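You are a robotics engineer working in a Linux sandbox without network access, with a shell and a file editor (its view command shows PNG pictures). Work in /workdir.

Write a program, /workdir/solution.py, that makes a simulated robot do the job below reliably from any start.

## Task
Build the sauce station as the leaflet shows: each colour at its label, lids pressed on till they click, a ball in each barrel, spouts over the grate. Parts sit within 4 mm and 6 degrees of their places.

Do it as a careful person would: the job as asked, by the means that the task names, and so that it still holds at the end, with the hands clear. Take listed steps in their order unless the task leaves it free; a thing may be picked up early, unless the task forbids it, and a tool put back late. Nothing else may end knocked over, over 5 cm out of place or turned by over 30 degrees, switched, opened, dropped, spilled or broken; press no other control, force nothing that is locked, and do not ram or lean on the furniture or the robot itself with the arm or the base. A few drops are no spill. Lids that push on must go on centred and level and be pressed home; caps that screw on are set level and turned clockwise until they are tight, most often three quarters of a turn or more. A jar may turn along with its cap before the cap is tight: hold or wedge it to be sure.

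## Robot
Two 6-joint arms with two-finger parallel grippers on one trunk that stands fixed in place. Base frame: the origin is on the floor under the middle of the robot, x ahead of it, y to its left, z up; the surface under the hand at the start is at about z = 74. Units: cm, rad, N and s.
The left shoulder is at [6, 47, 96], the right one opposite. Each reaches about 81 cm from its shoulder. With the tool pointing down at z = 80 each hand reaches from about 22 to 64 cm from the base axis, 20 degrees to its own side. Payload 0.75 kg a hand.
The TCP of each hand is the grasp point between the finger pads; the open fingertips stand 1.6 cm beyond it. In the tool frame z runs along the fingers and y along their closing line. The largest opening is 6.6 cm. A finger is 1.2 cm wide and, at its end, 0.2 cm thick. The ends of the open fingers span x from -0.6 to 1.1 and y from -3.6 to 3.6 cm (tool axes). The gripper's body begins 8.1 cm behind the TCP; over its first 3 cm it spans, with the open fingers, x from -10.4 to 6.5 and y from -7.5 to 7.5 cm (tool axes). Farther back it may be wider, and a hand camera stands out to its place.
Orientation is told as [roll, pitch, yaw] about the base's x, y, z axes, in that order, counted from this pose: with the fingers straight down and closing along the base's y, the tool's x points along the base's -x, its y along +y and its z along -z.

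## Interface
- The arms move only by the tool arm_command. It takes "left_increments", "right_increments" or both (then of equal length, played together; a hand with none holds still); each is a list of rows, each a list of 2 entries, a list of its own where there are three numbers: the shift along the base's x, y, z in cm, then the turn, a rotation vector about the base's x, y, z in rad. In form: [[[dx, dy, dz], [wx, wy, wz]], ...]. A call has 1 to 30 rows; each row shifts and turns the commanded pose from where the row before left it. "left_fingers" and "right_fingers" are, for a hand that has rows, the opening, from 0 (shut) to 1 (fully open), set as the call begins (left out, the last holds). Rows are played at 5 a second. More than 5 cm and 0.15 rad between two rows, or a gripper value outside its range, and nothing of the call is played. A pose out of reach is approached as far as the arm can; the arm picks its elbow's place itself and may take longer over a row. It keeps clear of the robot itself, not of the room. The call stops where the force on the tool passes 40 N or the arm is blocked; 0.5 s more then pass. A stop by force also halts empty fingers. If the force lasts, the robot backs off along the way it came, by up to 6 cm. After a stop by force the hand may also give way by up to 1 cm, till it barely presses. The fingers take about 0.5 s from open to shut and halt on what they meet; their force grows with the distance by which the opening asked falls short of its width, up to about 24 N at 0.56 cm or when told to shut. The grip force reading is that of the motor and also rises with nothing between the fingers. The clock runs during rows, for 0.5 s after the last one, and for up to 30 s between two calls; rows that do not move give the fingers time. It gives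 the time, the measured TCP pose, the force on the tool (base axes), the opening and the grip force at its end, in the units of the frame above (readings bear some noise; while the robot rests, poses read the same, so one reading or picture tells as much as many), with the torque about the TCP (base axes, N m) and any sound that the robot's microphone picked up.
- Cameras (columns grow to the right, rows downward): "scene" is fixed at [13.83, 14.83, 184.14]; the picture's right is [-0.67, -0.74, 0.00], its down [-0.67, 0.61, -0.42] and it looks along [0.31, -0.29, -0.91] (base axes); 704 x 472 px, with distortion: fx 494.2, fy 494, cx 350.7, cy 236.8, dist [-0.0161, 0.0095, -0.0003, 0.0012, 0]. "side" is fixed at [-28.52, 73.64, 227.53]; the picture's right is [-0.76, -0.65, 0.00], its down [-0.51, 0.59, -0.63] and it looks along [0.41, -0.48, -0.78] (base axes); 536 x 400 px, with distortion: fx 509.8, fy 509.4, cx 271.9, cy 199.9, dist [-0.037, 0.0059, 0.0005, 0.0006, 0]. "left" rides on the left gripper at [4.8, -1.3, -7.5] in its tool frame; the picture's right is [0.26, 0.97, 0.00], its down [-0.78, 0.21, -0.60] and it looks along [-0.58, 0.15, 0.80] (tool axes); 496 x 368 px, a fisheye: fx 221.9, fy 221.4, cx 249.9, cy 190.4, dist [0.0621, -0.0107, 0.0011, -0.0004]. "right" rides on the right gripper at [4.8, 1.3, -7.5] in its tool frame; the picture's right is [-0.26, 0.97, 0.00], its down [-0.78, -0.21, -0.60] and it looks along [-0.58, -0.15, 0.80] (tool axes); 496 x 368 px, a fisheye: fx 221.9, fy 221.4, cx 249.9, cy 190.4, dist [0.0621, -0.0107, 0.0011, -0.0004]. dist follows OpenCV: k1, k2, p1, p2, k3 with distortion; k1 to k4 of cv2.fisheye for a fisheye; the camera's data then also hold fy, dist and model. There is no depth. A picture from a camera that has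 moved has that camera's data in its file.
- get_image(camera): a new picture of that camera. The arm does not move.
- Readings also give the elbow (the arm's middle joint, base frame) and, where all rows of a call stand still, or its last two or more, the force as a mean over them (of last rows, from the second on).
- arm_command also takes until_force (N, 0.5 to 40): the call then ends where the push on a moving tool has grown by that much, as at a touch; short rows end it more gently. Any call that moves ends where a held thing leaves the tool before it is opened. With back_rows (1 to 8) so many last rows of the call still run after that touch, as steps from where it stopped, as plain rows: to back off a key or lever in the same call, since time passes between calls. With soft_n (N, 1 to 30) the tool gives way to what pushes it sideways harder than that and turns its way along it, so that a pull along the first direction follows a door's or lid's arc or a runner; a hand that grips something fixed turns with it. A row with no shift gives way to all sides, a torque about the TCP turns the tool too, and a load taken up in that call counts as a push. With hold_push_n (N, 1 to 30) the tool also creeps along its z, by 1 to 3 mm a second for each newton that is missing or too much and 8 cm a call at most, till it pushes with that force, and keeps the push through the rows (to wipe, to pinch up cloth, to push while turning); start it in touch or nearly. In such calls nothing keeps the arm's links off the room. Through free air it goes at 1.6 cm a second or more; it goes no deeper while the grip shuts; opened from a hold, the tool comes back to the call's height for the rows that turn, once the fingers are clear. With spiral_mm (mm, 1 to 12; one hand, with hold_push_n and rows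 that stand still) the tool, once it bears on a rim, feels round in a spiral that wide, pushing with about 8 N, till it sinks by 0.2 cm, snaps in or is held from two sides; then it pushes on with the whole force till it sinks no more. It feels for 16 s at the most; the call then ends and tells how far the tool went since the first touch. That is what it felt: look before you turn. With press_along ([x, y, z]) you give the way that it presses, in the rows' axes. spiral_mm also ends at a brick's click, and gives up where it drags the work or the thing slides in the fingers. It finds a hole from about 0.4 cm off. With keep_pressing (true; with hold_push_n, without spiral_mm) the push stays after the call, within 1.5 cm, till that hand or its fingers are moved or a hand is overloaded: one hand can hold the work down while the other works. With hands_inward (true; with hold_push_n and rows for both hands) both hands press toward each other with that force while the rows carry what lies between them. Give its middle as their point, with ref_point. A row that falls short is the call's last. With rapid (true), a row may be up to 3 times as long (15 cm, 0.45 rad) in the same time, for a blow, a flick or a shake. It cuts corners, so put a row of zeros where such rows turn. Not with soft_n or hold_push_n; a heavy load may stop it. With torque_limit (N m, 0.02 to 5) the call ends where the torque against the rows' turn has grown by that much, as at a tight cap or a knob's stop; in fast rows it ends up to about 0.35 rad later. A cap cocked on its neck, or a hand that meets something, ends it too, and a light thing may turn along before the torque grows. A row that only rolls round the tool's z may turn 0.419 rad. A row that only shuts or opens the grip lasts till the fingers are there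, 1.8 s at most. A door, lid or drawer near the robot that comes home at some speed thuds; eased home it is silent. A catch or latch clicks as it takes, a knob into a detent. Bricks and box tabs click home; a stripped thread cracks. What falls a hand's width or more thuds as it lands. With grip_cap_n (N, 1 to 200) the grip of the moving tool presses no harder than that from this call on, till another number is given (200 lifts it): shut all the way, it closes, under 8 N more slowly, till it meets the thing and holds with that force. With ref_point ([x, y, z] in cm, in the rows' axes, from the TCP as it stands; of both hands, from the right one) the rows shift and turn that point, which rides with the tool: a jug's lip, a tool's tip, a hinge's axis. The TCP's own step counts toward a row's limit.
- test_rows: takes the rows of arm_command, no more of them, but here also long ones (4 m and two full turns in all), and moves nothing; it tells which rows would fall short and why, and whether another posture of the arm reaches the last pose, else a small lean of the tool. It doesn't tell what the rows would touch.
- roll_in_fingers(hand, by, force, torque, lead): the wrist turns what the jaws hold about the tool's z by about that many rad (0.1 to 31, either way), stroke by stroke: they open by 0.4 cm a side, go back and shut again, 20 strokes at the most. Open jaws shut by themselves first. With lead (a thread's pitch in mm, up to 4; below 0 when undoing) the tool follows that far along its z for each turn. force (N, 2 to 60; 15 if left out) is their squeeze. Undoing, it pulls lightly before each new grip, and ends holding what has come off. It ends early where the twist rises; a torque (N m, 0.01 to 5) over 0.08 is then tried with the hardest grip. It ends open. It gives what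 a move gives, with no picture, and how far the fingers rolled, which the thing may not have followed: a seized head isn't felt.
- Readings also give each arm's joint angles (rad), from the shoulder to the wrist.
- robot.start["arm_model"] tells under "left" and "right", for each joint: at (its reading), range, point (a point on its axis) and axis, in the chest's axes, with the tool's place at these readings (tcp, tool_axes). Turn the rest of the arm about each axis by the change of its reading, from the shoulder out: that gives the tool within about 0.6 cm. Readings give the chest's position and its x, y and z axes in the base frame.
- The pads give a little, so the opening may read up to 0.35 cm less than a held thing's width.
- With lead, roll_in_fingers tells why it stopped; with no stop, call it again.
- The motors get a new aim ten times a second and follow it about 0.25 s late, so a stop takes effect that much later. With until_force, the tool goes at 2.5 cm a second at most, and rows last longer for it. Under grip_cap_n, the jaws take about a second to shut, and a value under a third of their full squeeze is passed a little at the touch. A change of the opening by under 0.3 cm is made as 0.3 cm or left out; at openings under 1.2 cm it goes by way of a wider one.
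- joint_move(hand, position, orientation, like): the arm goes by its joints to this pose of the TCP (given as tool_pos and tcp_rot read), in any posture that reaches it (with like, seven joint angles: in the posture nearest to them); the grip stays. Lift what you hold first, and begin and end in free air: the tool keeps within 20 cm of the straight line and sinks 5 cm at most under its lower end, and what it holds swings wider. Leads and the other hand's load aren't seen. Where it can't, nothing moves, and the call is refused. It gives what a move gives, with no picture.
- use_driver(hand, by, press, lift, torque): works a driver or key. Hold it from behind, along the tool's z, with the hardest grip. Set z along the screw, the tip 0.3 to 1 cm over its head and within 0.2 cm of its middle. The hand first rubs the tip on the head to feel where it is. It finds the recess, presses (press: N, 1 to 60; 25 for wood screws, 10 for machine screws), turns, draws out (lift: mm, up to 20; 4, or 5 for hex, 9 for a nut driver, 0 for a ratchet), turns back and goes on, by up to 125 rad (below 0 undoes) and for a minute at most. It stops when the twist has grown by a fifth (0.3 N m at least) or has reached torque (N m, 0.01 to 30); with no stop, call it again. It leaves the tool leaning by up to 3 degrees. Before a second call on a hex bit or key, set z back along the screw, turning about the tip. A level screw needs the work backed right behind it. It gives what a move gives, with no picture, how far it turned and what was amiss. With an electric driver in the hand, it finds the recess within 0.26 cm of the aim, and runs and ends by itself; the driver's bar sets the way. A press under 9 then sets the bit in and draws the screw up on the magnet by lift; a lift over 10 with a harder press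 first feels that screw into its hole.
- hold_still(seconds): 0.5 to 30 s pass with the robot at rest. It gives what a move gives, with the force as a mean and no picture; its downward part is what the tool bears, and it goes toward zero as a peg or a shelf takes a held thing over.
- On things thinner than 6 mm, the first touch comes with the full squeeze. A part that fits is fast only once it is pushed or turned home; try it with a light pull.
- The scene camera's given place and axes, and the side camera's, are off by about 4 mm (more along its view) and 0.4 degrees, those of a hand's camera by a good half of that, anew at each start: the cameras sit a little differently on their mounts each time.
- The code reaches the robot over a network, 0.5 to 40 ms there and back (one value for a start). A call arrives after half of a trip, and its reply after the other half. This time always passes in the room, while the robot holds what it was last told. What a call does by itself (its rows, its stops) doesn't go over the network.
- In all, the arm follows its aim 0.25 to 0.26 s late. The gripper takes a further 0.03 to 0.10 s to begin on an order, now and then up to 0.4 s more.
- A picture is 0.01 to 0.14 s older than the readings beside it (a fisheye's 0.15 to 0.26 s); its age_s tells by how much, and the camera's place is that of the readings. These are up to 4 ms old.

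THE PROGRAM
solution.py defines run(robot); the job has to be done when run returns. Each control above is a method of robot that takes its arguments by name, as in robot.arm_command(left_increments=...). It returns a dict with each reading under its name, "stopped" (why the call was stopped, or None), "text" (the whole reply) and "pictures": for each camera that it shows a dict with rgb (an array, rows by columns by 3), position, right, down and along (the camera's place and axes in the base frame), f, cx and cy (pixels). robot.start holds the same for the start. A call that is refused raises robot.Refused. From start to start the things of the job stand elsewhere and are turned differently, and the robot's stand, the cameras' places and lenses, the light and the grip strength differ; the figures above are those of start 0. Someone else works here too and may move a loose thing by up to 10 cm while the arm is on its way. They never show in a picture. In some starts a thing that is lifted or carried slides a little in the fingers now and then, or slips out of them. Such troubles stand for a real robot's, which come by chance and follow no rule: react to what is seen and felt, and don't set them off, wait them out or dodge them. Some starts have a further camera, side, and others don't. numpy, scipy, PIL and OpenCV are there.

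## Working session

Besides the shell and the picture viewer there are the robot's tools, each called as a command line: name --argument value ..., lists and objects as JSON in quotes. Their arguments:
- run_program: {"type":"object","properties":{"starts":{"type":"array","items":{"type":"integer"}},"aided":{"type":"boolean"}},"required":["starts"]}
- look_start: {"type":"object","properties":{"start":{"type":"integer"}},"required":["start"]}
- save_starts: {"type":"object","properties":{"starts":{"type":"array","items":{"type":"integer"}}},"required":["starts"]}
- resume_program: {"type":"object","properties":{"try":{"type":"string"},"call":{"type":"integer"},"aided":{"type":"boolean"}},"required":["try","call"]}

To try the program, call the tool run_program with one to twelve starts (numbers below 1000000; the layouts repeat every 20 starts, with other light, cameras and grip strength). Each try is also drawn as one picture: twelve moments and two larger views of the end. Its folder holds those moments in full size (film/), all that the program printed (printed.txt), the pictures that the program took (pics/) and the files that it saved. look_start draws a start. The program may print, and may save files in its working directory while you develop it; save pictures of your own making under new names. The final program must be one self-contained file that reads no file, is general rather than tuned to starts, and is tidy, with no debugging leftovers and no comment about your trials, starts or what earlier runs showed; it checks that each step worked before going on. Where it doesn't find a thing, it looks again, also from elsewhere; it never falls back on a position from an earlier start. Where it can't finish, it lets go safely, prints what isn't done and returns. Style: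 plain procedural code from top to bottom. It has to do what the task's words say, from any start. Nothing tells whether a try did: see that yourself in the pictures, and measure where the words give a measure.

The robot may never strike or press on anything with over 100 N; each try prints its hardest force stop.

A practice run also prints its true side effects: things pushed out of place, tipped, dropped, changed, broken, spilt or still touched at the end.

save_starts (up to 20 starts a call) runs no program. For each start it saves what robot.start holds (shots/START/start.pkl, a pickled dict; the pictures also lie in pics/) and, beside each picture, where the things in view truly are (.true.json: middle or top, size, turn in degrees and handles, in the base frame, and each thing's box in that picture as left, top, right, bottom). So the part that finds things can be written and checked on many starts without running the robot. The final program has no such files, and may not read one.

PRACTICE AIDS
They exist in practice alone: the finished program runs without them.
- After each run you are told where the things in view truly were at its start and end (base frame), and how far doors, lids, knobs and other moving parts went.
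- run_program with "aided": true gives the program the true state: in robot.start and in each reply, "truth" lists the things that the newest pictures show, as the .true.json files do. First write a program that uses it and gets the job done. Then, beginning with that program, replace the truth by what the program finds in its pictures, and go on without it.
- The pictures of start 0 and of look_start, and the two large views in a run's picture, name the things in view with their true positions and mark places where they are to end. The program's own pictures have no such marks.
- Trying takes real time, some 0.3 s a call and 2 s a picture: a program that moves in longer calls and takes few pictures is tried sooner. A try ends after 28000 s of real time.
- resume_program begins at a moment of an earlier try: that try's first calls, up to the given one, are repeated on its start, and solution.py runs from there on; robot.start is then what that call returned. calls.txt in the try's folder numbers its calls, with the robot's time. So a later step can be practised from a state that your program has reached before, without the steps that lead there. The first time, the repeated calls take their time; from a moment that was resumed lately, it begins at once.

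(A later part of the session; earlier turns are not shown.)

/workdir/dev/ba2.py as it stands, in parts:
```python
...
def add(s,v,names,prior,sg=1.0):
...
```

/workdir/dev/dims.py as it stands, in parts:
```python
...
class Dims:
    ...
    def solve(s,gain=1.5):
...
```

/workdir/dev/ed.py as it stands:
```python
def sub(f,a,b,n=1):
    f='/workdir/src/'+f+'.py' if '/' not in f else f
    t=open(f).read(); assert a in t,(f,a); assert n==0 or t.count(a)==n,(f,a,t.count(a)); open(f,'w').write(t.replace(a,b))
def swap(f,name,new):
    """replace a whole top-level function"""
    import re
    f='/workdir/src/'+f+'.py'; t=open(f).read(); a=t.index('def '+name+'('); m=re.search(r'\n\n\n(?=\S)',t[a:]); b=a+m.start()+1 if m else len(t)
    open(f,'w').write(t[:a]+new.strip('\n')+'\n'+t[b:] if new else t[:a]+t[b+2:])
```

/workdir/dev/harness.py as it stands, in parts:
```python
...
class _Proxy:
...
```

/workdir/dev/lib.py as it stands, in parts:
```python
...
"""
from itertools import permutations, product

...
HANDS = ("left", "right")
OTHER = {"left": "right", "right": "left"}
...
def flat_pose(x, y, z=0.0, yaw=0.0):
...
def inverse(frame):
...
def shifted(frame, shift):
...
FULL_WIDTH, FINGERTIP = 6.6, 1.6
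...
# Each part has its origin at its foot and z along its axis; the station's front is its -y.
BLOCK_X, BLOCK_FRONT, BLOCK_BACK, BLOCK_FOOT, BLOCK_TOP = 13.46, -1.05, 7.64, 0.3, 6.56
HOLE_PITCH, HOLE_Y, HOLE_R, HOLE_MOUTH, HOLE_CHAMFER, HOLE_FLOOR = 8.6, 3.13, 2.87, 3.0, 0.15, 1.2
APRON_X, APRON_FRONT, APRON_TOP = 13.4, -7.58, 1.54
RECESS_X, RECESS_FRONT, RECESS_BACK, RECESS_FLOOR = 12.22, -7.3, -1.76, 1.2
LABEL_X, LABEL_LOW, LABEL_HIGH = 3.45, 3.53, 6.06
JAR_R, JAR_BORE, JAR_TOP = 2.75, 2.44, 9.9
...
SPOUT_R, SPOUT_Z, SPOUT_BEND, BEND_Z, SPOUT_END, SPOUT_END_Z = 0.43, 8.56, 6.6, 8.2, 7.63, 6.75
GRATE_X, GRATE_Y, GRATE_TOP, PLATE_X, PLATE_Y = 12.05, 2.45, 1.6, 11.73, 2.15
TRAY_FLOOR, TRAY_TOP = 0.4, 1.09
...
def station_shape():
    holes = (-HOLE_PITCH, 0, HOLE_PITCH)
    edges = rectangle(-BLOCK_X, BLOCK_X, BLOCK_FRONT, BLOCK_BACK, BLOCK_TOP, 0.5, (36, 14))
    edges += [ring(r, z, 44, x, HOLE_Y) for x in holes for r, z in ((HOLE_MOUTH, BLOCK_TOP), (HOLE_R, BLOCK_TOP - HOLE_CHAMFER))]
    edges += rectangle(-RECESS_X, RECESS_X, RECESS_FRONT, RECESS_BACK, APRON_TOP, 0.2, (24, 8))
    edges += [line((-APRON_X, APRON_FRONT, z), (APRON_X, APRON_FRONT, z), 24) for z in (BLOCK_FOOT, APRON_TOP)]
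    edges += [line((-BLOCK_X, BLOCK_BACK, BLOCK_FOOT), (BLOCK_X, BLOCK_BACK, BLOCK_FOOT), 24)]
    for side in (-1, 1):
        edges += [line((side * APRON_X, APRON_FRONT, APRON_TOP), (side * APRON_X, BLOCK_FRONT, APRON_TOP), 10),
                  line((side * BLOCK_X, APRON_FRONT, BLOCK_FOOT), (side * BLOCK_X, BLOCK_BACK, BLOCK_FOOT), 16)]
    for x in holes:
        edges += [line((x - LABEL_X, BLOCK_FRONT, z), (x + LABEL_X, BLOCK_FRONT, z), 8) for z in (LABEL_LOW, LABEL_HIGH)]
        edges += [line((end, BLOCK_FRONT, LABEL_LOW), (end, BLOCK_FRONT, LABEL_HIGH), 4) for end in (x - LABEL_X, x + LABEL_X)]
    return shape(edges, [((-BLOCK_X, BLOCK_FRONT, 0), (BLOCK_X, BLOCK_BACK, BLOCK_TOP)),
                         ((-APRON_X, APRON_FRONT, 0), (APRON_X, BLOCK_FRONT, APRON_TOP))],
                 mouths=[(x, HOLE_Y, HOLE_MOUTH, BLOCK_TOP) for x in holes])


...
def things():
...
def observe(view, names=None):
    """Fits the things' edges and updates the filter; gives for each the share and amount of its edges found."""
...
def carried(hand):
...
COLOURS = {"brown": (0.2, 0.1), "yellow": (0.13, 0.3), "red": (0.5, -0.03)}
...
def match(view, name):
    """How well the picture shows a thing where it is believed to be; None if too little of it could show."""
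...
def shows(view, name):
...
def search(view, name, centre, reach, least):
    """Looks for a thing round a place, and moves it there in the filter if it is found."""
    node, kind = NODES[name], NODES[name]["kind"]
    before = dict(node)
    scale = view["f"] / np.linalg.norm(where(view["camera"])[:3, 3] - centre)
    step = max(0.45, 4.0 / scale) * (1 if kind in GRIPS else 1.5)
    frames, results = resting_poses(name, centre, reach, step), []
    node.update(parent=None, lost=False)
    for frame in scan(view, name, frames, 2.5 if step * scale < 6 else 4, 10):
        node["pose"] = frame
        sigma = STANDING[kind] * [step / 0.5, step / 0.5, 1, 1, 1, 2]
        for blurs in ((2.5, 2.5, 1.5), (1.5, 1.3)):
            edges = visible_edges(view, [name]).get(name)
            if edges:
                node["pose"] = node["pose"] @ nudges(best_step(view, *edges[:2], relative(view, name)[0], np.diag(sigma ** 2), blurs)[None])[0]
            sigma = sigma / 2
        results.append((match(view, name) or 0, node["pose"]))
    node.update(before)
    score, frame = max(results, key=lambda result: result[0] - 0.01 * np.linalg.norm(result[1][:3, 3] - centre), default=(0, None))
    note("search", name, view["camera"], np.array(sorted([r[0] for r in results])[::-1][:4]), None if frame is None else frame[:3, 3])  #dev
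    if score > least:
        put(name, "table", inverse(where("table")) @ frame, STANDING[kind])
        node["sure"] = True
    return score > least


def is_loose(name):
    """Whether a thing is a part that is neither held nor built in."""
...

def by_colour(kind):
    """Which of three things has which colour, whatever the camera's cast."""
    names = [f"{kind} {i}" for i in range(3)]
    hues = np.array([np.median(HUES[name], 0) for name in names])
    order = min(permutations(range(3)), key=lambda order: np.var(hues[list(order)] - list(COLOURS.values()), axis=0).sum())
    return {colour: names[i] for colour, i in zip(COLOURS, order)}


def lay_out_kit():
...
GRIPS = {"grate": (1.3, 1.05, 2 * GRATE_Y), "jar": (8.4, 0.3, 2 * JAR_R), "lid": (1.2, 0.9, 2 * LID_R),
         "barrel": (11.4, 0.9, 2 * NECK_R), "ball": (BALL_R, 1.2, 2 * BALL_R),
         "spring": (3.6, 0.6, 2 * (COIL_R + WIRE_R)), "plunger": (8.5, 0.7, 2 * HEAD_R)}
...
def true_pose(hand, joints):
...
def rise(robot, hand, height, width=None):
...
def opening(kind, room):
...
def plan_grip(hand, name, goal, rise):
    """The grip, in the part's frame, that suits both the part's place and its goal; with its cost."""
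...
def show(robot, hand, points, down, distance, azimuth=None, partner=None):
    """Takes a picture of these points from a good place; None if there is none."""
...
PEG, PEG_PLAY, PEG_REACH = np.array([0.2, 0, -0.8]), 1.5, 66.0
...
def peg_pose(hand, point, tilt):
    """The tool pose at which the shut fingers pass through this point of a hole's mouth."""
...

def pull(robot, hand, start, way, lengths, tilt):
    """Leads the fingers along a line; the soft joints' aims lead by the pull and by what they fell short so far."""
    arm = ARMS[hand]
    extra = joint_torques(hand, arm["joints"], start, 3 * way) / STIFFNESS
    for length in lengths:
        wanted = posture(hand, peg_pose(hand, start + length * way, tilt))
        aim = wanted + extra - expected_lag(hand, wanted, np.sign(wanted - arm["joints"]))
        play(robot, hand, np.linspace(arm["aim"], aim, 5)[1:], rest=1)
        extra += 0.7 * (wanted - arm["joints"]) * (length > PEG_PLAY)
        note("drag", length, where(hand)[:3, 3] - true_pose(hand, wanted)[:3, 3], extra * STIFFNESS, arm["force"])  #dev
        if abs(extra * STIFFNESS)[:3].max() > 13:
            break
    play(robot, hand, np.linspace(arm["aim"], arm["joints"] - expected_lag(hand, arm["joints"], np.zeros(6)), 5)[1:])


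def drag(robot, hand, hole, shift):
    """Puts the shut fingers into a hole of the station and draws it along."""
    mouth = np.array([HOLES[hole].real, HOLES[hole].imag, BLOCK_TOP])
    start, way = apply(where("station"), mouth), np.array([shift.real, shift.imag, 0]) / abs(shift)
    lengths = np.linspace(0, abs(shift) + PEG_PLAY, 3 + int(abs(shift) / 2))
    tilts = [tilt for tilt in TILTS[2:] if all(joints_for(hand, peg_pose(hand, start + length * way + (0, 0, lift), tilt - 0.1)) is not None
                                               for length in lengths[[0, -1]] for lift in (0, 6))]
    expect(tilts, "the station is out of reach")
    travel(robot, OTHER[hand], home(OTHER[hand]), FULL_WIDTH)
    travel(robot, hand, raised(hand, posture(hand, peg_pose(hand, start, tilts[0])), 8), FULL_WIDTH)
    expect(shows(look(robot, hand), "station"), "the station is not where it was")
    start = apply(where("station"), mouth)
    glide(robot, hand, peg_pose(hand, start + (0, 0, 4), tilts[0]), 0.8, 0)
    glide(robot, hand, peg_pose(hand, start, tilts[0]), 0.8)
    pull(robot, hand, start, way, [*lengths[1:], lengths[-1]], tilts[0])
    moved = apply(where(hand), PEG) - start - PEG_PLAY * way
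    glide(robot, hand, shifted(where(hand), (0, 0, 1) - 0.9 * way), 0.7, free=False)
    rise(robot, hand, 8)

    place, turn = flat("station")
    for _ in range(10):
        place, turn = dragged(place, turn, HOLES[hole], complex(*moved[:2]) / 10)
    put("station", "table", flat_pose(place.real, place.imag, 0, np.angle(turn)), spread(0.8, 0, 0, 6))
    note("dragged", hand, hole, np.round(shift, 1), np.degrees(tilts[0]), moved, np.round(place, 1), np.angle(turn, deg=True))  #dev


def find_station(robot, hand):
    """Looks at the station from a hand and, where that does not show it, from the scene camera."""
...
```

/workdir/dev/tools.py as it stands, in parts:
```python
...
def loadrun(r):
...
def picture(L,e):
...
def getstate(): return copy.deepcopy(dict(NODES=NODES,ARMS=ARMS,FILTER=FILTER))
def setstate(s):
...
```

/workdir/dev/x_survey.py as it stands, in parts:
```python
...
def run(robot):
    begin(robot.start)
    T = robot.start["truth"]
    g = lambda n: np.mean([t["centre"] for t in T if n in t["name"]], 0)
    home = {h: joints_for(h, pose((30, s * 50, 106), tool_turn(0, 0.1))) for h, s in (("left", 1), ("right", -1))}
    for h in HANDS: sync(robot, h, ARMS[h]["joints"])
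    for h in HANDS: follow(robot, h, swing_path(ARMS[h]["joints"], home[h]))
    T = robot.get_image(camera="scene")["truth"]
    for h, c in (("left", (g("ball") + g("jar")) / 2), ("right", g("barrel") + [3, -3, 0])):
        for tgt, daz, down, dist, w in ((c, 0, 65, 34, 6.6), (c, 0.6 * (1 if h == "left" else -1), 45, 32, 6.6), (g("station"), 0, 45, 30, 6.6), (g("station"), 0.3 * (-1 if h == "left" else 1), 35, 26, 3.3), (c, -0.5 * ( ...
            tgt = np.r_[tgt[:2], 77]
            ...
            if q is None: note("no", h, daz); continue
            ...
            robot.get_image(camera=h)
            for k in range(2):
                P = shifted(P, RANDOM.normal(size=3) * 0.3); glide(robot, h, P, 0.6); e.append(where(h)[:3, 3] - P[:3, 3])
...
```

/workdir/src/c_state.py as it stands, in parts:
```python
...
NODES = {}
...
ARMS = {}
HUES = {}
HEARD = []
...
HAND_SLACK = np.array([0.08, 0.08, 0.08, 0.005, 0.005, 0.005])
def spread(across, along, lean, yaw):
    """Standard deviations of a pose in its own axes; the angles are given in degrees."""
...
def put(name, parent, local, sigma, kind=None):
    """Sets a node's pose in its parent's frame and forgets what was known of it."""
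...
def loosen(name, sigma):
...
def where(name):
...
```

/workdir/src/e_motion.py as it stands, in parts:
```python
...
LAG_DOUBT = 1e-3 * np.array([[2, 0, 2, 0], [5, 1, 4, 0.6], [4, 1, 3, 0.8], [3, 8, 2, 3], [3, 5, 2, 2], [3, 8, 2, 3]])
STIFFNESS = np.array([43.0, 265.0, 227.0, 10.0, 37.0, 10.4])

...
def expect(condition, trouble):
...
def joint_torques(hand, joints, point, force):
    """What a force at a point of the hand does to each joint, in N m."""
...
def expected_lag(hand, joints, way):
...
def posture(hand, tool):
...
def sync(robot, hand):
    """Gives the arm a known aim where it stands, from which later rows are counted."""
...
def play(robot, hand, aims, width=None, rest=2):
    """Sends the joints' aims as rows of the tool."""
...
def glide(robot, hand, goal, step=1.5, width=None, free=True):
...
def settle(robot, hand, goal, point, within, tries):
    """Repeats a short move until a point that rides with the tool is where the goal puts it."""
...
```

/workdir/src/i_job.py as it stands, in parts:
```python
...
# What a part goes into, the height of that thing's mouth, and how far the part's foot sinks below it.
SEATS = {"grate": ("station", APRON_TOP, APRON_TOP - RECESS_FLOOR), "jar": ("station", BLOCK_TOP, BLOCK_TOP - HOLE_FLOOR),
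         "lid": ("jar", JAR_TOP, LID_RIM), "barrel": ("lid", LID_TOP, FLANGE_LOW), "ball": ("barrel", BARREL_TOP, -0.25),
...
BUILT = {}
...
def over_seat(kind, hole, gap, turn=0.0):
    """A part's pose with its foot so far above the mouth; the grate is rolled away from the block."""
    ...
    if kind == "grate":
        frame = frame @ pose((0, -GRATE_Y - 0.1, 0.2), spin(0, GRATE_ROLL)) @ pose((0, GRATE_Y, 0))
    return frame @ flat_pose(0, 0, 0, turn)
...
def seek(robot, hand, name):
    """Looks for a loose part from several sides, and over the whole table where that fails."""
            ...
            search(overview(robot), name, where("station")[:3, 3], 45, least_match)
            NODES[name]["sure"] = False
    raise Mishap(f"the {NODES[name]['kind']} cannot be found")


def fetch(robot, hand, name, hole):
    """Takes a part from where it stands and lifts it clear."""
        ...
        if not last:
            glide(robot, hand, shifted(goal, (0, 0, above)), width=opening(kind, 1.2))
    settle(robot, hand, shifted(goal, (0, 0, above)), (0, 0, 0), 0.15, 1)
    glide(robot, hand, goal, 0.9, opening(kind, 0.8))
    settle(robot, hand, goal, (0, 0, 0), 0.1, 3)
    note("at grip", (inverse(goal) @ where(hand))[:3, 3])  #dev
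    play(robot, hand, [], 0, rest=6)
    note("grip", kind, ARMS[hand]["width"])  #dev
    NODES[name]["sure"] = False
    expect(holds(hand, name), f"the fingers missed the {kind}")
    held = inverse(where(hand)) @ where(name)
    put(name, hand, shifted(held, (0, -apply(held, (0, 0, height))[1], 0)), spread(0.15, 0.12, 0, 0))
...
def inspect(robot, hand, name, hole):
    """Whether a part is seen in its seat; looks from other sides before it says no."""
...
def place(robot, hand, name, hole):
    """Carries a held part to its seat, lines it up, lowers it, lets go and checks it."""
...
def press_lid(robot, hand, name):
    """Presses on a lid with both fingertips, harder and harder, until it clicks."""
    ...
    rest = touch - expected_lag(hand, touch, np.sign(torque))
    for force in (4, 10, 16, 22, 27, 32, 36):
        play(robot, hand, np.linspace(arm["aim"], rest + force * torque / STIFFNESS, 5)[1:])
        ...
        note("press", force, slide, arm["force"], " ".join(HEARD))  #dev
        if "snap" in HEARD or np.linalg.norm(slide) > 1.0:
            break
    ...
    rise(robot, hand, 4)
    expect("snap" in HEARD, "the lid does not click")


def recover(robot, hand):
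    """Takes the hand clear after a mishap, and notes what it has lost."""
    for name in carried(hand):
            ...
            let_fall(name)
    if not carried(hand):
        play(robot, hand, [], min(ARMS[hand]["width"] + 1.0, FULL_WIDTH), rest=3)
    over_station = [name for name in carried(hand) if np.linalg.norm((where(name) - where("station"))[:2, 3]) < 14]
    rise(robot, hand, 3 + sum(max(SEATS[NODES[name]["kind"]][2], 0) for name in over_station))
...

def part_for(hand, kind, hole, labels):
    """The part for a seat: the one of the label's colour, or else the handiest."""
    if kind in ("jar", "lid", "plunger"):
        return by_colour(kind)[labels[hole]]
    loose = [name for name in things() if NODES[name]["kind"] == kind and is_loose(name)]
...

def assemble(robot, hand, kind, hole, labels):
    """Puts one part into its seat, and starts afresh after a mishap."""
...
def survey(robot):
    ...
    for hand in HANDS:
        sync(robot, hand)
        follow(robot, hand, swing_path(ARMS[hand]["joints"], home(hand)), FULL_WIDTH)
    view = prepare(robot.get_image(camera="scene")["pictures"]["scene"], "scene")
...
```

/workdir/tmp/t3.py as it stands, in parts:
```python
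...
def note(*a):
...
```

```bash
cd /workdir && cat > tmp/e1.py <<'E'
from ed import *
sub('e_motion','[43.0, 265.0, 227.0, 10.0, 37.0, 10.4]','[150.0, 270.0, 300.0, 85.0, 140.0, 13.0]')
sub('e_motion','''            sync(robot, hand)
            raise''','''            for each in HANDS:
                sync(robot, each)
            raise''')
swap('h_slide','pull','''
def pull(robot, hand, start, way, lengths, tilt):
    """Leads the fingers along a line; the soft joints' aims lead by a level pull that grows with what they fall short."""
    arm, force = ARMS[hand], 5 * way
    for length in lengths:
        wanted = posture(hand, peg_pose(hand, start + length * way, tilt))
        aim = wanted + joint_torques(hand, wanted, start + length * way, force) / STIFFNESS
        play(robot, hand, np.linspace(arm["aim"], aim - expected_lag(hand, wanted, np.sign(wanted - arm["joints"])), 5)[1:], rest=1)
        short = (true_pose(hand, wanted) - where(hand))[:3, 3]
        force = force + 3.5 * short * (1, 1, 0) * (length > PEG_PLAY)
        note("drag", length, short, force, arm["force"])  #dev
        if np.linalg.norm(force) > 24 or short[2] < -1.3:
            break
    play(robot, hand, np.linspace(arm["aim"], arm["joints"] - expected_lag(hand, arm["joints"], np.zeros(6)), 5)[1:])
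''')
sub('h_slide','''    pull(robot, hand, start, way, [*lengths[1:], lengths[-1]], tilts[0])
''','''    with suppress(Mishap):
        pull(robot, hand, start, way, [*lengths[1:], lengths[-1]], tilts[0])
''')
sub('h_slide','spread(0.8, 0, 0, 6)','spread(1.0, 0, 0, 5)')
sub('a_geometry','from itertools','from contextlib import suppress\nfrom itertools')
sub('f_search','''    score, frame = max(results, key=lambda result: result[0] - 0.01 * np.linalg.norm(result[1][:3, 3] - centre), default=(0, None))
''','''    score, frame = max(results, default=(0, None), key=lambda result: (
        result[0] > least, result[0] - (0.02 if kind in GRIPS else 0.005) * np.linalg.norm(result[1][:3, 3] - centre)))
''')
sub('f_search','''    if score > least:
        put(name''','''    if score > least:
        if kind == "grate" and frame[:3, 0] @ where(name)[:3, 0] < 0:
            frame = frame @ flat_pose(0, 0, 0, np.pi)
        HUES.pop(name, None)
        put(name''')
swap('f_search','by_colour','''
def by_colour(kind):
    """Which of three things has which colour, with allowance for the cameras' cast."""
    def misfit(names):
        off = np.array([np.median(HUES[name], 0) - hue for name, hue in zip(names, COLOURS.values()) if name in HUES])
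        return ((off - 0.7 * off.mean(0)) ** 2).sum() if len(off) else 0
    return dict(zip(COLOURS, min(permutations(f"{kind} {i}" for i in range(3)), key=misfit)))
''')
sub('i_job','def fetch(robot, hand, name, hole):','def fetch(robot, hand, name, hole, colour):')
sub('i_job','''            glide(robot, hand, shifted(goal, (0, 0, above)), width=opening(kind, 1.2))
    settle(robot, hand, shifted(goal, (0, 0, above)), (0, 0, 0), 0.15, 1)
    glide(robot, hand, goal, 0.9, opening(kind, 0.8))
    settle(robot, hand, goal, (0, 0, 0), 0.1, 3)
    note("at grip", (inverse(goal) @ where(hand))[:3, 3])  #dev
''','''            glide(robot, hand, shifted(goal, (0, 0, above)), width=opening(kind, 1.2))
    expect(colour is None or by_colour(kind)[colour] == name, f"the {kind} has another colour")
    settle(robot, hand, shifted(goal, (0, 0, above)), (0, 0, 0), 0.18, 2)
    glide(robot, hand, goal, 0.9, opening(kind, 0.8))
    note("down", (where(hand) - goal)[:3, 3])  #dev
    expect(np.linalg.norm((where(hand) - goal)[:3, 3]) < 1.1, f"the fingers do not get round the {kind}")
    settle(robot, hand, goal, (0, 0, 0), 0.12, 3)
    note("at grip", (inverse(goal) @ where(hand))[:3, 3])  #dev
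    expect(np.linalg.norm((where(hand) - goal)[:3, 3]) < 0.55, f"the fingers do not get round the {kind}")
''')
sub('i_job','''    NODES[name]["sure"] = False
    expect(holds''','''    expect(holds''')
sub('i_job','for force in (4, 10, 16, 22, 27, 32, 36):','for force in (3, 9, 15, 21, 27):')
sub('i_job','''if "snap" in HEARD or np.linalg.norm(slide) > 1.0:''','''if "snap" in HEARD and force > 12 or np.linalg.norm(slide) > 1.0:''')
sub('i_job','''    expect("snap" in HEARD, "the lid does not click")
''','''    expect("snap" in HEARD, "the lid does not click")
    loosen(name, spread(0.1, 0.15, 0.5, 0))  #dev
    rise(robot, hand, 2, FULL_WIDTH)  #dev
    inspect(robot, hand, name, [h for (k, h), n in BUILT.items() if n == name][0])  #dev
''')
swap('i_job','part_for','''
def part_for(hand, kind, hole, colour):
    """The part for a seat: the one that is in it or in the hand, else the one of this colour or the handiest."""
    if (kind, hole) in BUILT or carried(hand):
        return BUILT.get((kind, hole)) or carried(hand)[0]
    if colour:
        return by_colour(kind)[colour]
    loose = [name for name in things() if NODES[name]["kind"] == kind and is_loose(name)]
    return min(loose, key=lambda name: 20 * (not NODES[name]["sure"]) + plan_grip(hand, name, over_seat(kind, hole, 0), 3)[1])
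''')
swap('i_job','assemble','''
def assemble(robot, hand, kind, hole, colour):
    """Puts one part into its seat, and starts afresh after a mishap."""
    trouble = None
    for _ in range(8):
        try:
            if trouble:
                recover(robot, hand)
                if "station" in str(trouble):
                    find_station(robot, OTHER[hand])
            name = part_for(hand, kind, hole, colour)
            if is_loose(name):
                if not NODES[name]["sure"]:
                    seek(robot, hand, name)
                fetch(robot, hand, name, hole, colour)
            if (kind, hole) not in BUILT:
                place(robot, hand, name, hole)
            if kind == "lid":
                press_lid(robot, hand, name)
            return
        except Mishap as mishap:
            note("MISHAP", name, mishap)  #dev
            print("mishap", _Proxy.calls, name, str(mishap)[:90].replace("stopped in ", "").split(";")[0])  #dev
            trouble = mishap
    raise trouble
''')
sub('i_job','assemble(robot, hand, kind, hole, labels)','assemble(robot, hand, kind, hole, labels[hole] if kind in ("jar", "lid", "plunger") else None)')
sub('i_job','''    if not carried(hand):
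        play(robot, hand, [], min(ARMS[hand]["width"] + 1.0, FULL_WIDTH), rest=3)
''','''    if not carried(hand) and ARMS[hand]["width"] < FULL_WIDTH - 0.3:
        play(robot, hand, [], min(ARMS[hand]["width"] + 1.0, FULL_WIDTH), rest=3)
''')
E
./py tmp/e1.py; python build.py; cat dev/ba2.py dev/dims.py tmp/t7.py tmp/t8.py
```

```text
from dims import *
def step_between(a,b):
    x=np.zeros(len(b['FILTER']['cov']))
    for n,nd in b['NODES'].items():
        p,q=a['NODES'][n]['pose'],nd['pose']
        if p.ndim==1: x[nd['at']]=q-p
        else: d=inverse(p)@q; x[nd['at']]=np.r_[d[:3,3],turn_between(np.eye(4),d)]
    return x
def add(s,v,names,prior,sg=1.0):
    N=len(FILTER['cov']); n=len(s.free); H=np.zeros((N+n,N+n)); b=np.zeros(N+n)
    for nm,(P,T,G) in visible_edges(v,names).items():
        k=NODES[nm]['kind']; fr,link=relative(v,nm); eye=inverse(fr)[:3,3]; px,nr,w,rows=edge_rows(v,fr,P,T); o,wo=edge_offsets(v,px,nr,sg)
        A=outline(k,eye)[0]; idx=((A[None]-P[:,None])**2).sum(2).argmin(1); J=np.zeros((len(P),n)); base=SHAPES[k]
        for j,S in s.var.get(k,[]):
            SHAPES[k]=S; J[:,j]=((outline(k,eye)[0]-A)[idx]*rows[:,:3]).sum(1)*1e3
        SHAPES[k]=base; J=np.c_[rows@link,J]; sc=np.linalg.norm(rows[:,:3],axis=1); J[:,N:]*=(sc>s.near)[:,None]; w=w*np.where(sc>s.near,1,.1); W=w*wo/(1+(o/(1.5*sg))**2)**2/(.25+sg*sg)/4; H+=J.T@(W[:,None]*J); b+=J.T@(W*o)
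        for g in np.unique(G): m=G==g; s.stat.setdefault((k,g),[]).append((w[m].sum()+1e-9,(w*(wo>.1)*(abs(o)<1.1))[m].sum()))
    C=prior['FILTER']['cov']; M=np.linalg.inv(np.eye(N)+C@H[:N,:N]); K=M@C; tot=step_between(prior,getstate())
    s.H+=H[N:,N:]-H[N:,:N]@K@H[:N,N:]; s.b+=b[N:]-H[N:,:N]@(K@b[:N]-M@tot)
def free_part(n,f=1.):
    k=NODES[n]['kind']; p=NODES[n]['parent']
    if p in HANDS:
        R=NODES[n]['pose'][:3,:3].T; st=np.c_[(R@np.diag([.25,.02,.25])).T*f,np.zeros((3,3))]; FILTER['cov'][NODES[n]['at'],NODES[n]['at']]+=st.T@st; swing(n,1.5*f)
    else: loosen(n,STANDING[k]*f)
from tools import *
import re
def allnames():
    out=[]
    for l in open('/workdir/src/b_shapes.py'):
        m=re.match(r'^([A-Z_, ]+) = [-0-9]',l)
        if m: out+=m.group(1).split(', ')
    return out
def write():
    t=open('/workdir/src/b_shapes.py').read().splitlines(True)
    for i,l in enumerate(t):
        m=re.match(r'^([A-Z_, ]+) = [-0-9]',l)
        if m: t[i]=m.group(1)+' = '+', '.join(str(round(float(getattr(lib,n)),2)) for n in m.group(1).split(', '))+'\n'
    open('/workdir/src/b_shapes.py','w').write(''.join(t))
class Dims:
    def __init__(s,free):
        s.free=free; s.near=11; s.reset()
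    def reset(s):
        n=len(s.free); s.H=np.zeros((n,n)); s.b=np.zeros(n); s.var={}; s.stat={}; SHAPES.update(lib.make_shapes())
        for j,nm in enumerate(s.free):
            setattr(lib,nm,getattr(lib,nm)+1e-3); S=lib.make_shapes(); setattr(lib,nm,getattr(lib,nm)-1e-3)
            for k in S:
                if abs(S[k]['edges']-SHAPES[k]['edges']).max()>1e-9: s.var.setdefault(k,[]).append((j,S[k]))
    def add(s,v,sg=1.0,minfound=.45,kinds=None):
        names=[n for n,(f,a) in v['report'].items() if f>minfound and n not in HANDS and (kinds is None or NODES[n]['kind'] in kinds)]
        if not names: return
        N=len(FILTER['cov']); n=len(s.free); H=np.zeros((N+n,N+n)); b=np.zeros(N+n)
        for nm,(P,T,G) in visible_edges(v,names).items():
            k=NODES[nm]['kind']; fr,link=relative(v,nm); eye=inverse(fr)[:3,3]; px,nr,w,rows=edge_rows(v,fr,P,T); o,wo=edge_offsets(v,px,nr,sg)
            A=outline(k,eye)[0]; idx=((A[None]-P[:,None])**2).sum(2).argmin(1); J=np.zeros((len(P),n)); base=SHAPES[k]
            for j,S in s.var.get(k,[]):
                SHAPES[k]=S; J[:,j]=((outline(k,eye)[0]-A)[idx]*rows[:,:3]).sum(1)*1e3
            SHAPES[k]=base; J=np.c_[rows@link,J]; sc=np.linalg.norm(rows[:,:3],axis=1); J[:,N:]*=(sc>s.near)[:,None]; w=w*np.where(sc>s.near,1,.1); W=w*wo/(1+(o/(1.5*sg))**2)**2/(.25+sg*sg)/3; H+=J.T@(W[:,None]*J); b+=J.T@(W*o)
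            for g in np.unique(G): m=G==g; s.stat.setdefault((k,g),[]).append((w[m].sum(),(w*(wo>.1)*(abs(o)<1.1))[m].sum()))
        C=FILTER['cov']*4; K=np.linalg.solve(np.eye(N)+C@H[:N,:N],C); s.H+=H[N:,N:]-H[N:,:N]@K@H[:N,N:]; s.b+=b[N:]-H[N:,:N]@K@b[:N]
    def solve(s,gain=1.5):
        x=np.linalg.solve(s.H+np.eye(len(s.b))*30,s.b)*gain
        for nm,d in zip(s.free,x): setattr(lib,nm,getattr(lib,nm)+d)
        print(' '.join(f'{n}={getattr(lib,n):.2f}({d:+.2f})' for n,d in zip(s.free,x) if abs(d)>.012)); s.last=s.stat; s.reset()
    def show(s):
        for k in SHAPES:
            r=[(g,np.sum(v,0)) for (kk,g),v in sorted(s.last.items()) if kk==k]
            if r: print(k,' '.join(f'{g}:{a[1]/a[0]:.2f}' for g,a in r))
from ba2 import *
import re
data=[]
for r in (38,58):
    L=loadrun(r)
    for l in open(L['dir']+'/notes.txt'):
        m=re.match(r'\[(\d+)\] (before|lifted) (\w+( \d)?) ([\d.]+)',l)
        if m and (float(m[5])>.4 or 'ball' in m[3] or 'plunger' in m[3]) and not(r==58 and int(m[1])>573) and not (int(m[1]),r) in((551,58),(365,38),(375,58)):
            e=[e for e in L['log'] if e['call']==int(m[1])][0]; data.append((r,e,picture(L,e),m[3]))
print(len(data))
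D=Dims('JAR_R JAR_BORE JAR_TOP JAR_FOOT_R JAR_RIM_R LID_R LID_HOLE LID_PLUG LID_RIM LID_TOP TUBE_R NECK_R FLANGE_R FLANGE_LOW FLANGE_HIGH BARREL_TOP BORE_R BORE_MOUTH BALL_R TUBE_TIP_R ROD_TIP_R COIL_R WIRE_R COIL_LOW COIL_HIGH SPRING_TOP ROD_R HEAD_R HEAD_LOW HEAD_TOP CROWN_R CROWN_LOW SPOUT_R SPOUT_Z SPOUT_BEND SPOUT_END SPOUT_DROP GRATE_X GRATE_Y GRATE_TOP PLATE_X PLATE_Y'.split())
for it in range(4):
    sc={}
    for r,e,v,n in data:
        setstate(e['state']); free_part(n); h=v['camera'].split()[0]; loosen(h,HAND_SLACK)
        prior=getstate(); names=[n]+([] if NODES[n]['parent'] in HANDS else ['jar tray' if h=='left' else 'pump tray'])
        if len(names)>1: loosen(names[1],spread(.3,0,0,.5)); prior=getstate()
        observe(v,names); m=match(v,n); sc.setdefault(NODES[n]['kind'],[]).append(m or 0)
        if (m or 0)>.3: add(D,v,names+([h] if ARMS[h]['width']>6.54 else []),prior)
    print({k:np.round(np.percentile(x,[0,25,50]),2).tolist() for k,x in sc.items()}); D.solve(1.3)
D.show(); print({n:round(getattr(lib,n),2) for n in D.free})
from ba2 import *
import see
data=[]
for r,c,n in [(58,573,'plunger 1'),(38,616,'plunger 1'),(38,618,'plunger 1'),(38,625,'plunger 1'),(38,616,'plunger 2'),(58,573,'plunger 2'),(58,13,'plunger 1'),(38,13,'plunger 1'),(58,15,'plunger 1'),(38,15,'plunger 1'),(58,247,'plunger 0'),(58,300,'plunger 2'),(58,346,'plunger 1')]:
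    L=loadrun(r); e=see.atcall(L,c); data.append((r,e,picture(L,e),n))
D=Dims('ROD_TIP_R ROD_R HEAD_R HEAD_LOW HEAD_TOP CROWN_R CROWN_LOW SPOUT_R SPOUT_Z SPOUT_BEND SPOUT_END BEND_Z SPOUT_END_Z'.split()); D.near=7
for it in range(6):
    sc=[]; ims=[]
    for r,e,v,n in data:
        setstate(e['state']); free_part(n,1.5); h='right'; loosen(h,HAND_SLACK); loosen('pump tray',spread(.3,0,0,.5))
        prior=getstate(); names=[n]+([] if NODES[n]['parent'] in HANDS else ['pump tray'])
        observe(v,names); m=match(v,n); sc.append(m or 0)
        if (m or 0)>.3: add(D,v,names+([h] if ARMS[h]['width']>6.54 else []),prior,1.5 if it<3 else 1)
        if it==5: ims.append(draw(v,[n],s=2.5,crop=(apply(where(n),(0,-3,6)),220)))
    print(np.array(sc)); D.solve(1.4)
D.show(); print({n:float(round(getattr(lib,n),2)) for n in D.free}); sheet([ims[i] for i in (0,1,3,4,10,12)],3)
```

```bash
cd /workdir && cat > tmp/t7.py <<'E'
from ba2 import *
import re
data=[]
for r in (78,60,74,67):
    L=loadrun(r); want={}
    for l in open(L['dir']+'/notes.txt'):
        m=re.match(r'\[(\d+)\] (station 0.[67]|placed grate|lifted grate|before grate|placed jar|align)',l)
        if m:
            c=int(m[1])
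            if m[2]=='align' and c%3: continue
            want[c]=m[2]
            if m[2][:2] in('pl','al'): want[c-1]=m[2]
    for e in L['log']:
        if e['call'] in want and e['name']=='get_image' and not(r==67 and e['call']>430): data.append((r,e,picture(L,e),want[e['call']]))
data=data[::2]+[d for d in data[1::2] if 'grate' in d[3]]
for d in data: d[2]['rgb']=None
print(len(data))
D=Dims('BLOCK_X BLOCK_FRONT BLOCK_BACK BLOCK_FOOT HOLE_R HOLE_MOUTH HOLE_CHAMFER APRON_X APRON_FRONT APRON_TOP RECESS_X RECESS_FRONT RECESS_BACK LABEL_X LABEL_LOW LABEL_HIGH GRATE_X GRATE_Y GRATE_TOP PLATE_X PLATE_Y'.split()); D.near=9
for it in range(4):
    sc={}; gz=[]
    for r,e,v,w in data:
        setstate(e['state']); h=v['camera'].split()[0]; loosen(h,HAND_SLACK)
        if w.startswith('station'): observe(v); 
        if w.startswith('station') and not shows(v,'station'): continue
        loosen('station',spread(.15,0,0,.5)); loosen('grate',spread(.1,.1,.5,.5))
        prior=getstate(); names=['grate','pump tray'] if w in('lifted grate','before grate') else ['station','grate']
        observe(v,names); v['maps'].clear(); names=[n for n in names if (match(v,n) or 0)>.4]; v['maps'].clear()
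        for n in names: sc.setdefault(n,[]).append(match(v,n)); v['maps'].clear()
        if NODES['grate']['parent']=='station' and 'grate' in names: gz.append(NODES['grate']['pose'][:3,3])
        if names: add(D,v,names+([h] if ARMS[h]['width']>6.54 and not carried(h) else []),prior)
    print({k:np.round(np.percentile(x,[0,25,50]),2).tolist() for k,x in sc.items()},np.median(gz,0)); D.solve(1.3)
D.show(); print({n:float(round(getattr(lib,n),2)) for n in D.free})
E
time ./py tmp/t7.py
```

```text
73
{'station': [0.59, 0.63, 0.67], 'grate': [0.5, 0.69, 0.74], 'pump tray': [0.68, 0.7, 0.7]} [ 0.05 -4.68  1.38]
BLOCK_X=13.52(+0.06) BLOCK_FRONT=-1.09(-0.04) BLOCK_FOOT=0.24(-0.06) HOLE_MOUTH=2.93(-0.07) APRON_X=13.45(+0.05) APRON_FRONT=-7.60(-0.02) RECESS_FRONT=-7.26(+0.04) RECESS_BACK=-1.81(-0.05) LABEL_X=3.47(+0.02) LABEL_LOW=3.48(-0.05) LABEL_HIGH=6.01(-0.05) GRATE_X=12.07(+0.02) GRATE_Y=2.47(+0.02) GRATE_TOP=1.65(+0.05) PLATE_X=11.70(-0.03)
{'station': [0.62, 0.68, 0.72], 'grate': [0.5, 0.69, 0.73], 'pump tray': [0.68, 0.7, 0.7]} [ 0.05 -4.71  1.37]
BLOCK_FRONT=-1.11(-0.02) HOLE_R=2.90(+0.03) HOLE_CHAMFER=0.22(+0.07) APRON_FRONT=-7.62(-0.01) APRON_TOP=1.57(+0.02) RECESS_FRONT=-7.22(+0.03) LABEL_LOW=3.51(+0.03) GRATE_TOP=1.67(+0.02)
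{'station': [0.62, 0.68, 0.72], 'grate': [0.49, 0.69, 0.73], 'pump tray': [0.69, 0.7, 0.7]} [ 0.06 -4.71  1.36]
HOLE_R=2.95(+0.04) HOLE_CHAMFER=0.28(+0.06) RECESS_FRONT=-7.21(+0.02) GRATE_X=12.06(-0.02) PLATE_X=11.67(-0.02)
{'station': [0.61, 0.67, 0.71], 'grate': [0.5, 0.69, 0.73], 'pump tray': [0.69, 0.7, 0.7]} [ 0.05 -4.71  1.37]
APRON_FRONT=-7.60(+0.02) APRON_TOP=1.56(-0.02) RECESS_X=12.19(-0.02) RECESS_FRONT=-7.18(+0.03)
station 0:0.89 1:0.94 2:0.98 3:0.98 4:0.86 6:0.91 8:0.92 10:0.93 11:0.94 12:0.89 13:0.73 14:0.60 15:0.91 16:0.88 17:0.97 18:0.74 19:0.89 20:0.49 21:0.86 22:0.71 23:0.82 24:0.92 25:0.98 26:0.74 27:0.95 28:0.94 29:0.89 30:0.79 31:0.95 32:0.91
pump tray 1:1.00 2:1.00 3:0.95 11:0.50 12:0.00 16:0.71 17:0.94 18:1.00 19:0.79 20:0.95 21:1.00
fingers 0:0.99 1:0.97 2:0.94 3:0.97 4:0.95 5:0.92
grate 0:0.83 1:0.80 2:0.80 3:0.97 4:0.98 5:0.65 6:0.60 7:0.80 8:0.99 9:0.91 10:0.95 11:0.83
{'BLOCK_X': 13.53, 'BLOCK_FRONT': -1.1, 'BLOCK_BACK': 7.64, 'BLOCK_FOOT': 0.22, 'HOLE_R': 2.95, 'HOLE_MOUTH': 2.92, 'HOLE_CHAMFER': 0.28, 'APRON_X': 13.47, 'APRON_FRONT': -7.6, 'APRON_TOP': 1.56, 'RECESS_X': 12.19, 'RECESS_FRONT': -7.18, 'RECESS_BACK': -1.81, 'LABEL_X': 3.47, 'LABEL_LOW': 3.51, 'LABEL_HIGH': 6.02, 'GRATE_X': 12.07, 'GRATE_Y': 2.47, 'GRATE_TOP': 1.68, 'PLATE_X': 11.68, 'PLATE_Y': 2.15}
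real	1m2.763s
user	1m58.293s
sys	0m0.758s
```

```bash
cd /workdir && cat > tmp/e1.py <<'E'
from ed import *
sub('b_shapes','= 13.46, -1.05, 7.64, 0.3, 6.56','= 13.52, -1.1, 7.64, 0.23, 6.56')
sub('b_shapes','HOLE_PITCH, HOLE_Y, HOLE_R, HOLE_MOUTH, HOLE_CHAMFER, HOLE_FLOOR = 8.6, 3.13, 2.87, 3.0, 0.15, 1.2','HOLE_PITCH, HOLE_Y, HOLE_R, HOLE_MOUTH, HOLE_FLOOR = 8.6, 3.13, 2.87, 2.92, 1.2')
sub('b_shapes','(HOLE_R, BLOCK_TOP - HOLE_CHAMFER)','(HOLE_R, HOLE_FLOOR)')
sub('b_shapes','= 13.4, -7.58, 1.54','= 13.47, -7.6, 1.56')
sub('b_shapes','= 12.22, -7.3, -1.76, 1.2','= 12.2, -7.19, -1.81, 1.33')
sub('b_shapes','= 3.45, 3.53, 6.06','= 3.47, 3.51, 6.02')
sub('b_shapes','= 12.05, 2.45, 1.6, 11.73, 2.15','= 12.06, 2.47, 1.66, 11.68, 2.15')
sub('i_job','-GRATE_Y - 0.1, 0.2','-GRATE_Y, 0.2')
sub('/workdir/tmp/t7.py',' HOLE_CHAMFER ',' HOLE_FLOOR ')
sub('/workdir/tmp/t7.py','range(4)','range(2)')
E
./py tmp/e1.py; python build.py; ./py tmp/t7.py
```

```text
73
{'station': [0.61, 0.66, 0.71], 'grate': [0.5, 0.69, 0.73], 'pump tray': [0.69, 0.7, 0.7]} [ 0.06 -4.71  1.33]
HOLE_R=2.85(-0.02) HOLE_FLOOR=1.26(+0.06) RECESS_X=12.18(-0.02) GRATE_X=12.08(+0.02) GRATE_TOP=1.68(+0.02) PLATE_X=11.69(+0.01)
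{'station': [0.61, 0.67, 0.71], 'grate': [0.49, 0.69, 0.73], 'pump tray': [0.69, 0.7, 0.7]} [ 0.05 -4.71  1.35]
RECESS_X=12.17(-0.01) GRATE_X=12.06(-0.01)
station 0:0.90 1:0.94 2:0.98 3:0.98 4:0.86 5:0.80 6:0.91 7:0.83 8:0.92 9:0.93 10:0.88 11:0.94 12:0.87 13:0.77 14:0.61 15:0.92 16:0.90 17:0.97 18:0.73 19:0.89 20:0.44 21:0.85 22:0.71 23:0.82 24:0.96 25:0.98 26:0.75 27:0.96 28:0.93 29:0.89 30:0.81 31:0.94 32:0.91
pump tray 1:1.00 2:1.00 3:0.95 11:0.50 12:0.00 16:0.70 17:0.93 18:1.00 19:0.80 20:0.95 21:1.00
fingers 0:0.99 1:0.97 2:0.94 3:0.97 4:0.95 5:0.92
grate 0:0.83 1:0.79 2:0.81 3:0.97 4:0.96 5:1.00 6:0.60 7:0.80 8:0.98 9:0.92 10:0.96 11:0.85
{'BLOCK_X': 13.53, 'BLOCK_FRONT': -1.1, 'BLOCK_BACK': 7.64, 'BLOCK_FOOT': 0.23, 'HOLE_R': 2.84, 'HOLE_MOUTH': 2.92, 'HOLE_FLOOR': 1.27, 'APRON_X': 13.47, 'APRON_FRONT': -7.61, 'APRON_TOP': 1.57, 'RECESS_X': 12.17, 'RECESS_FRONT': -7.2, 'RECESS_BACK': -1.81, 'LABEL_X': 3.47, 'LABEL_LOW': 3.5, 'LABEL_HIGH': 6.02, 'GRATE_X': 12.06, 'GRATE_Y': 2.47, 'GRATE_TOP': 1.67, 'PLATE_X': 11.68, 'PLATE_Y': 2.14}
```

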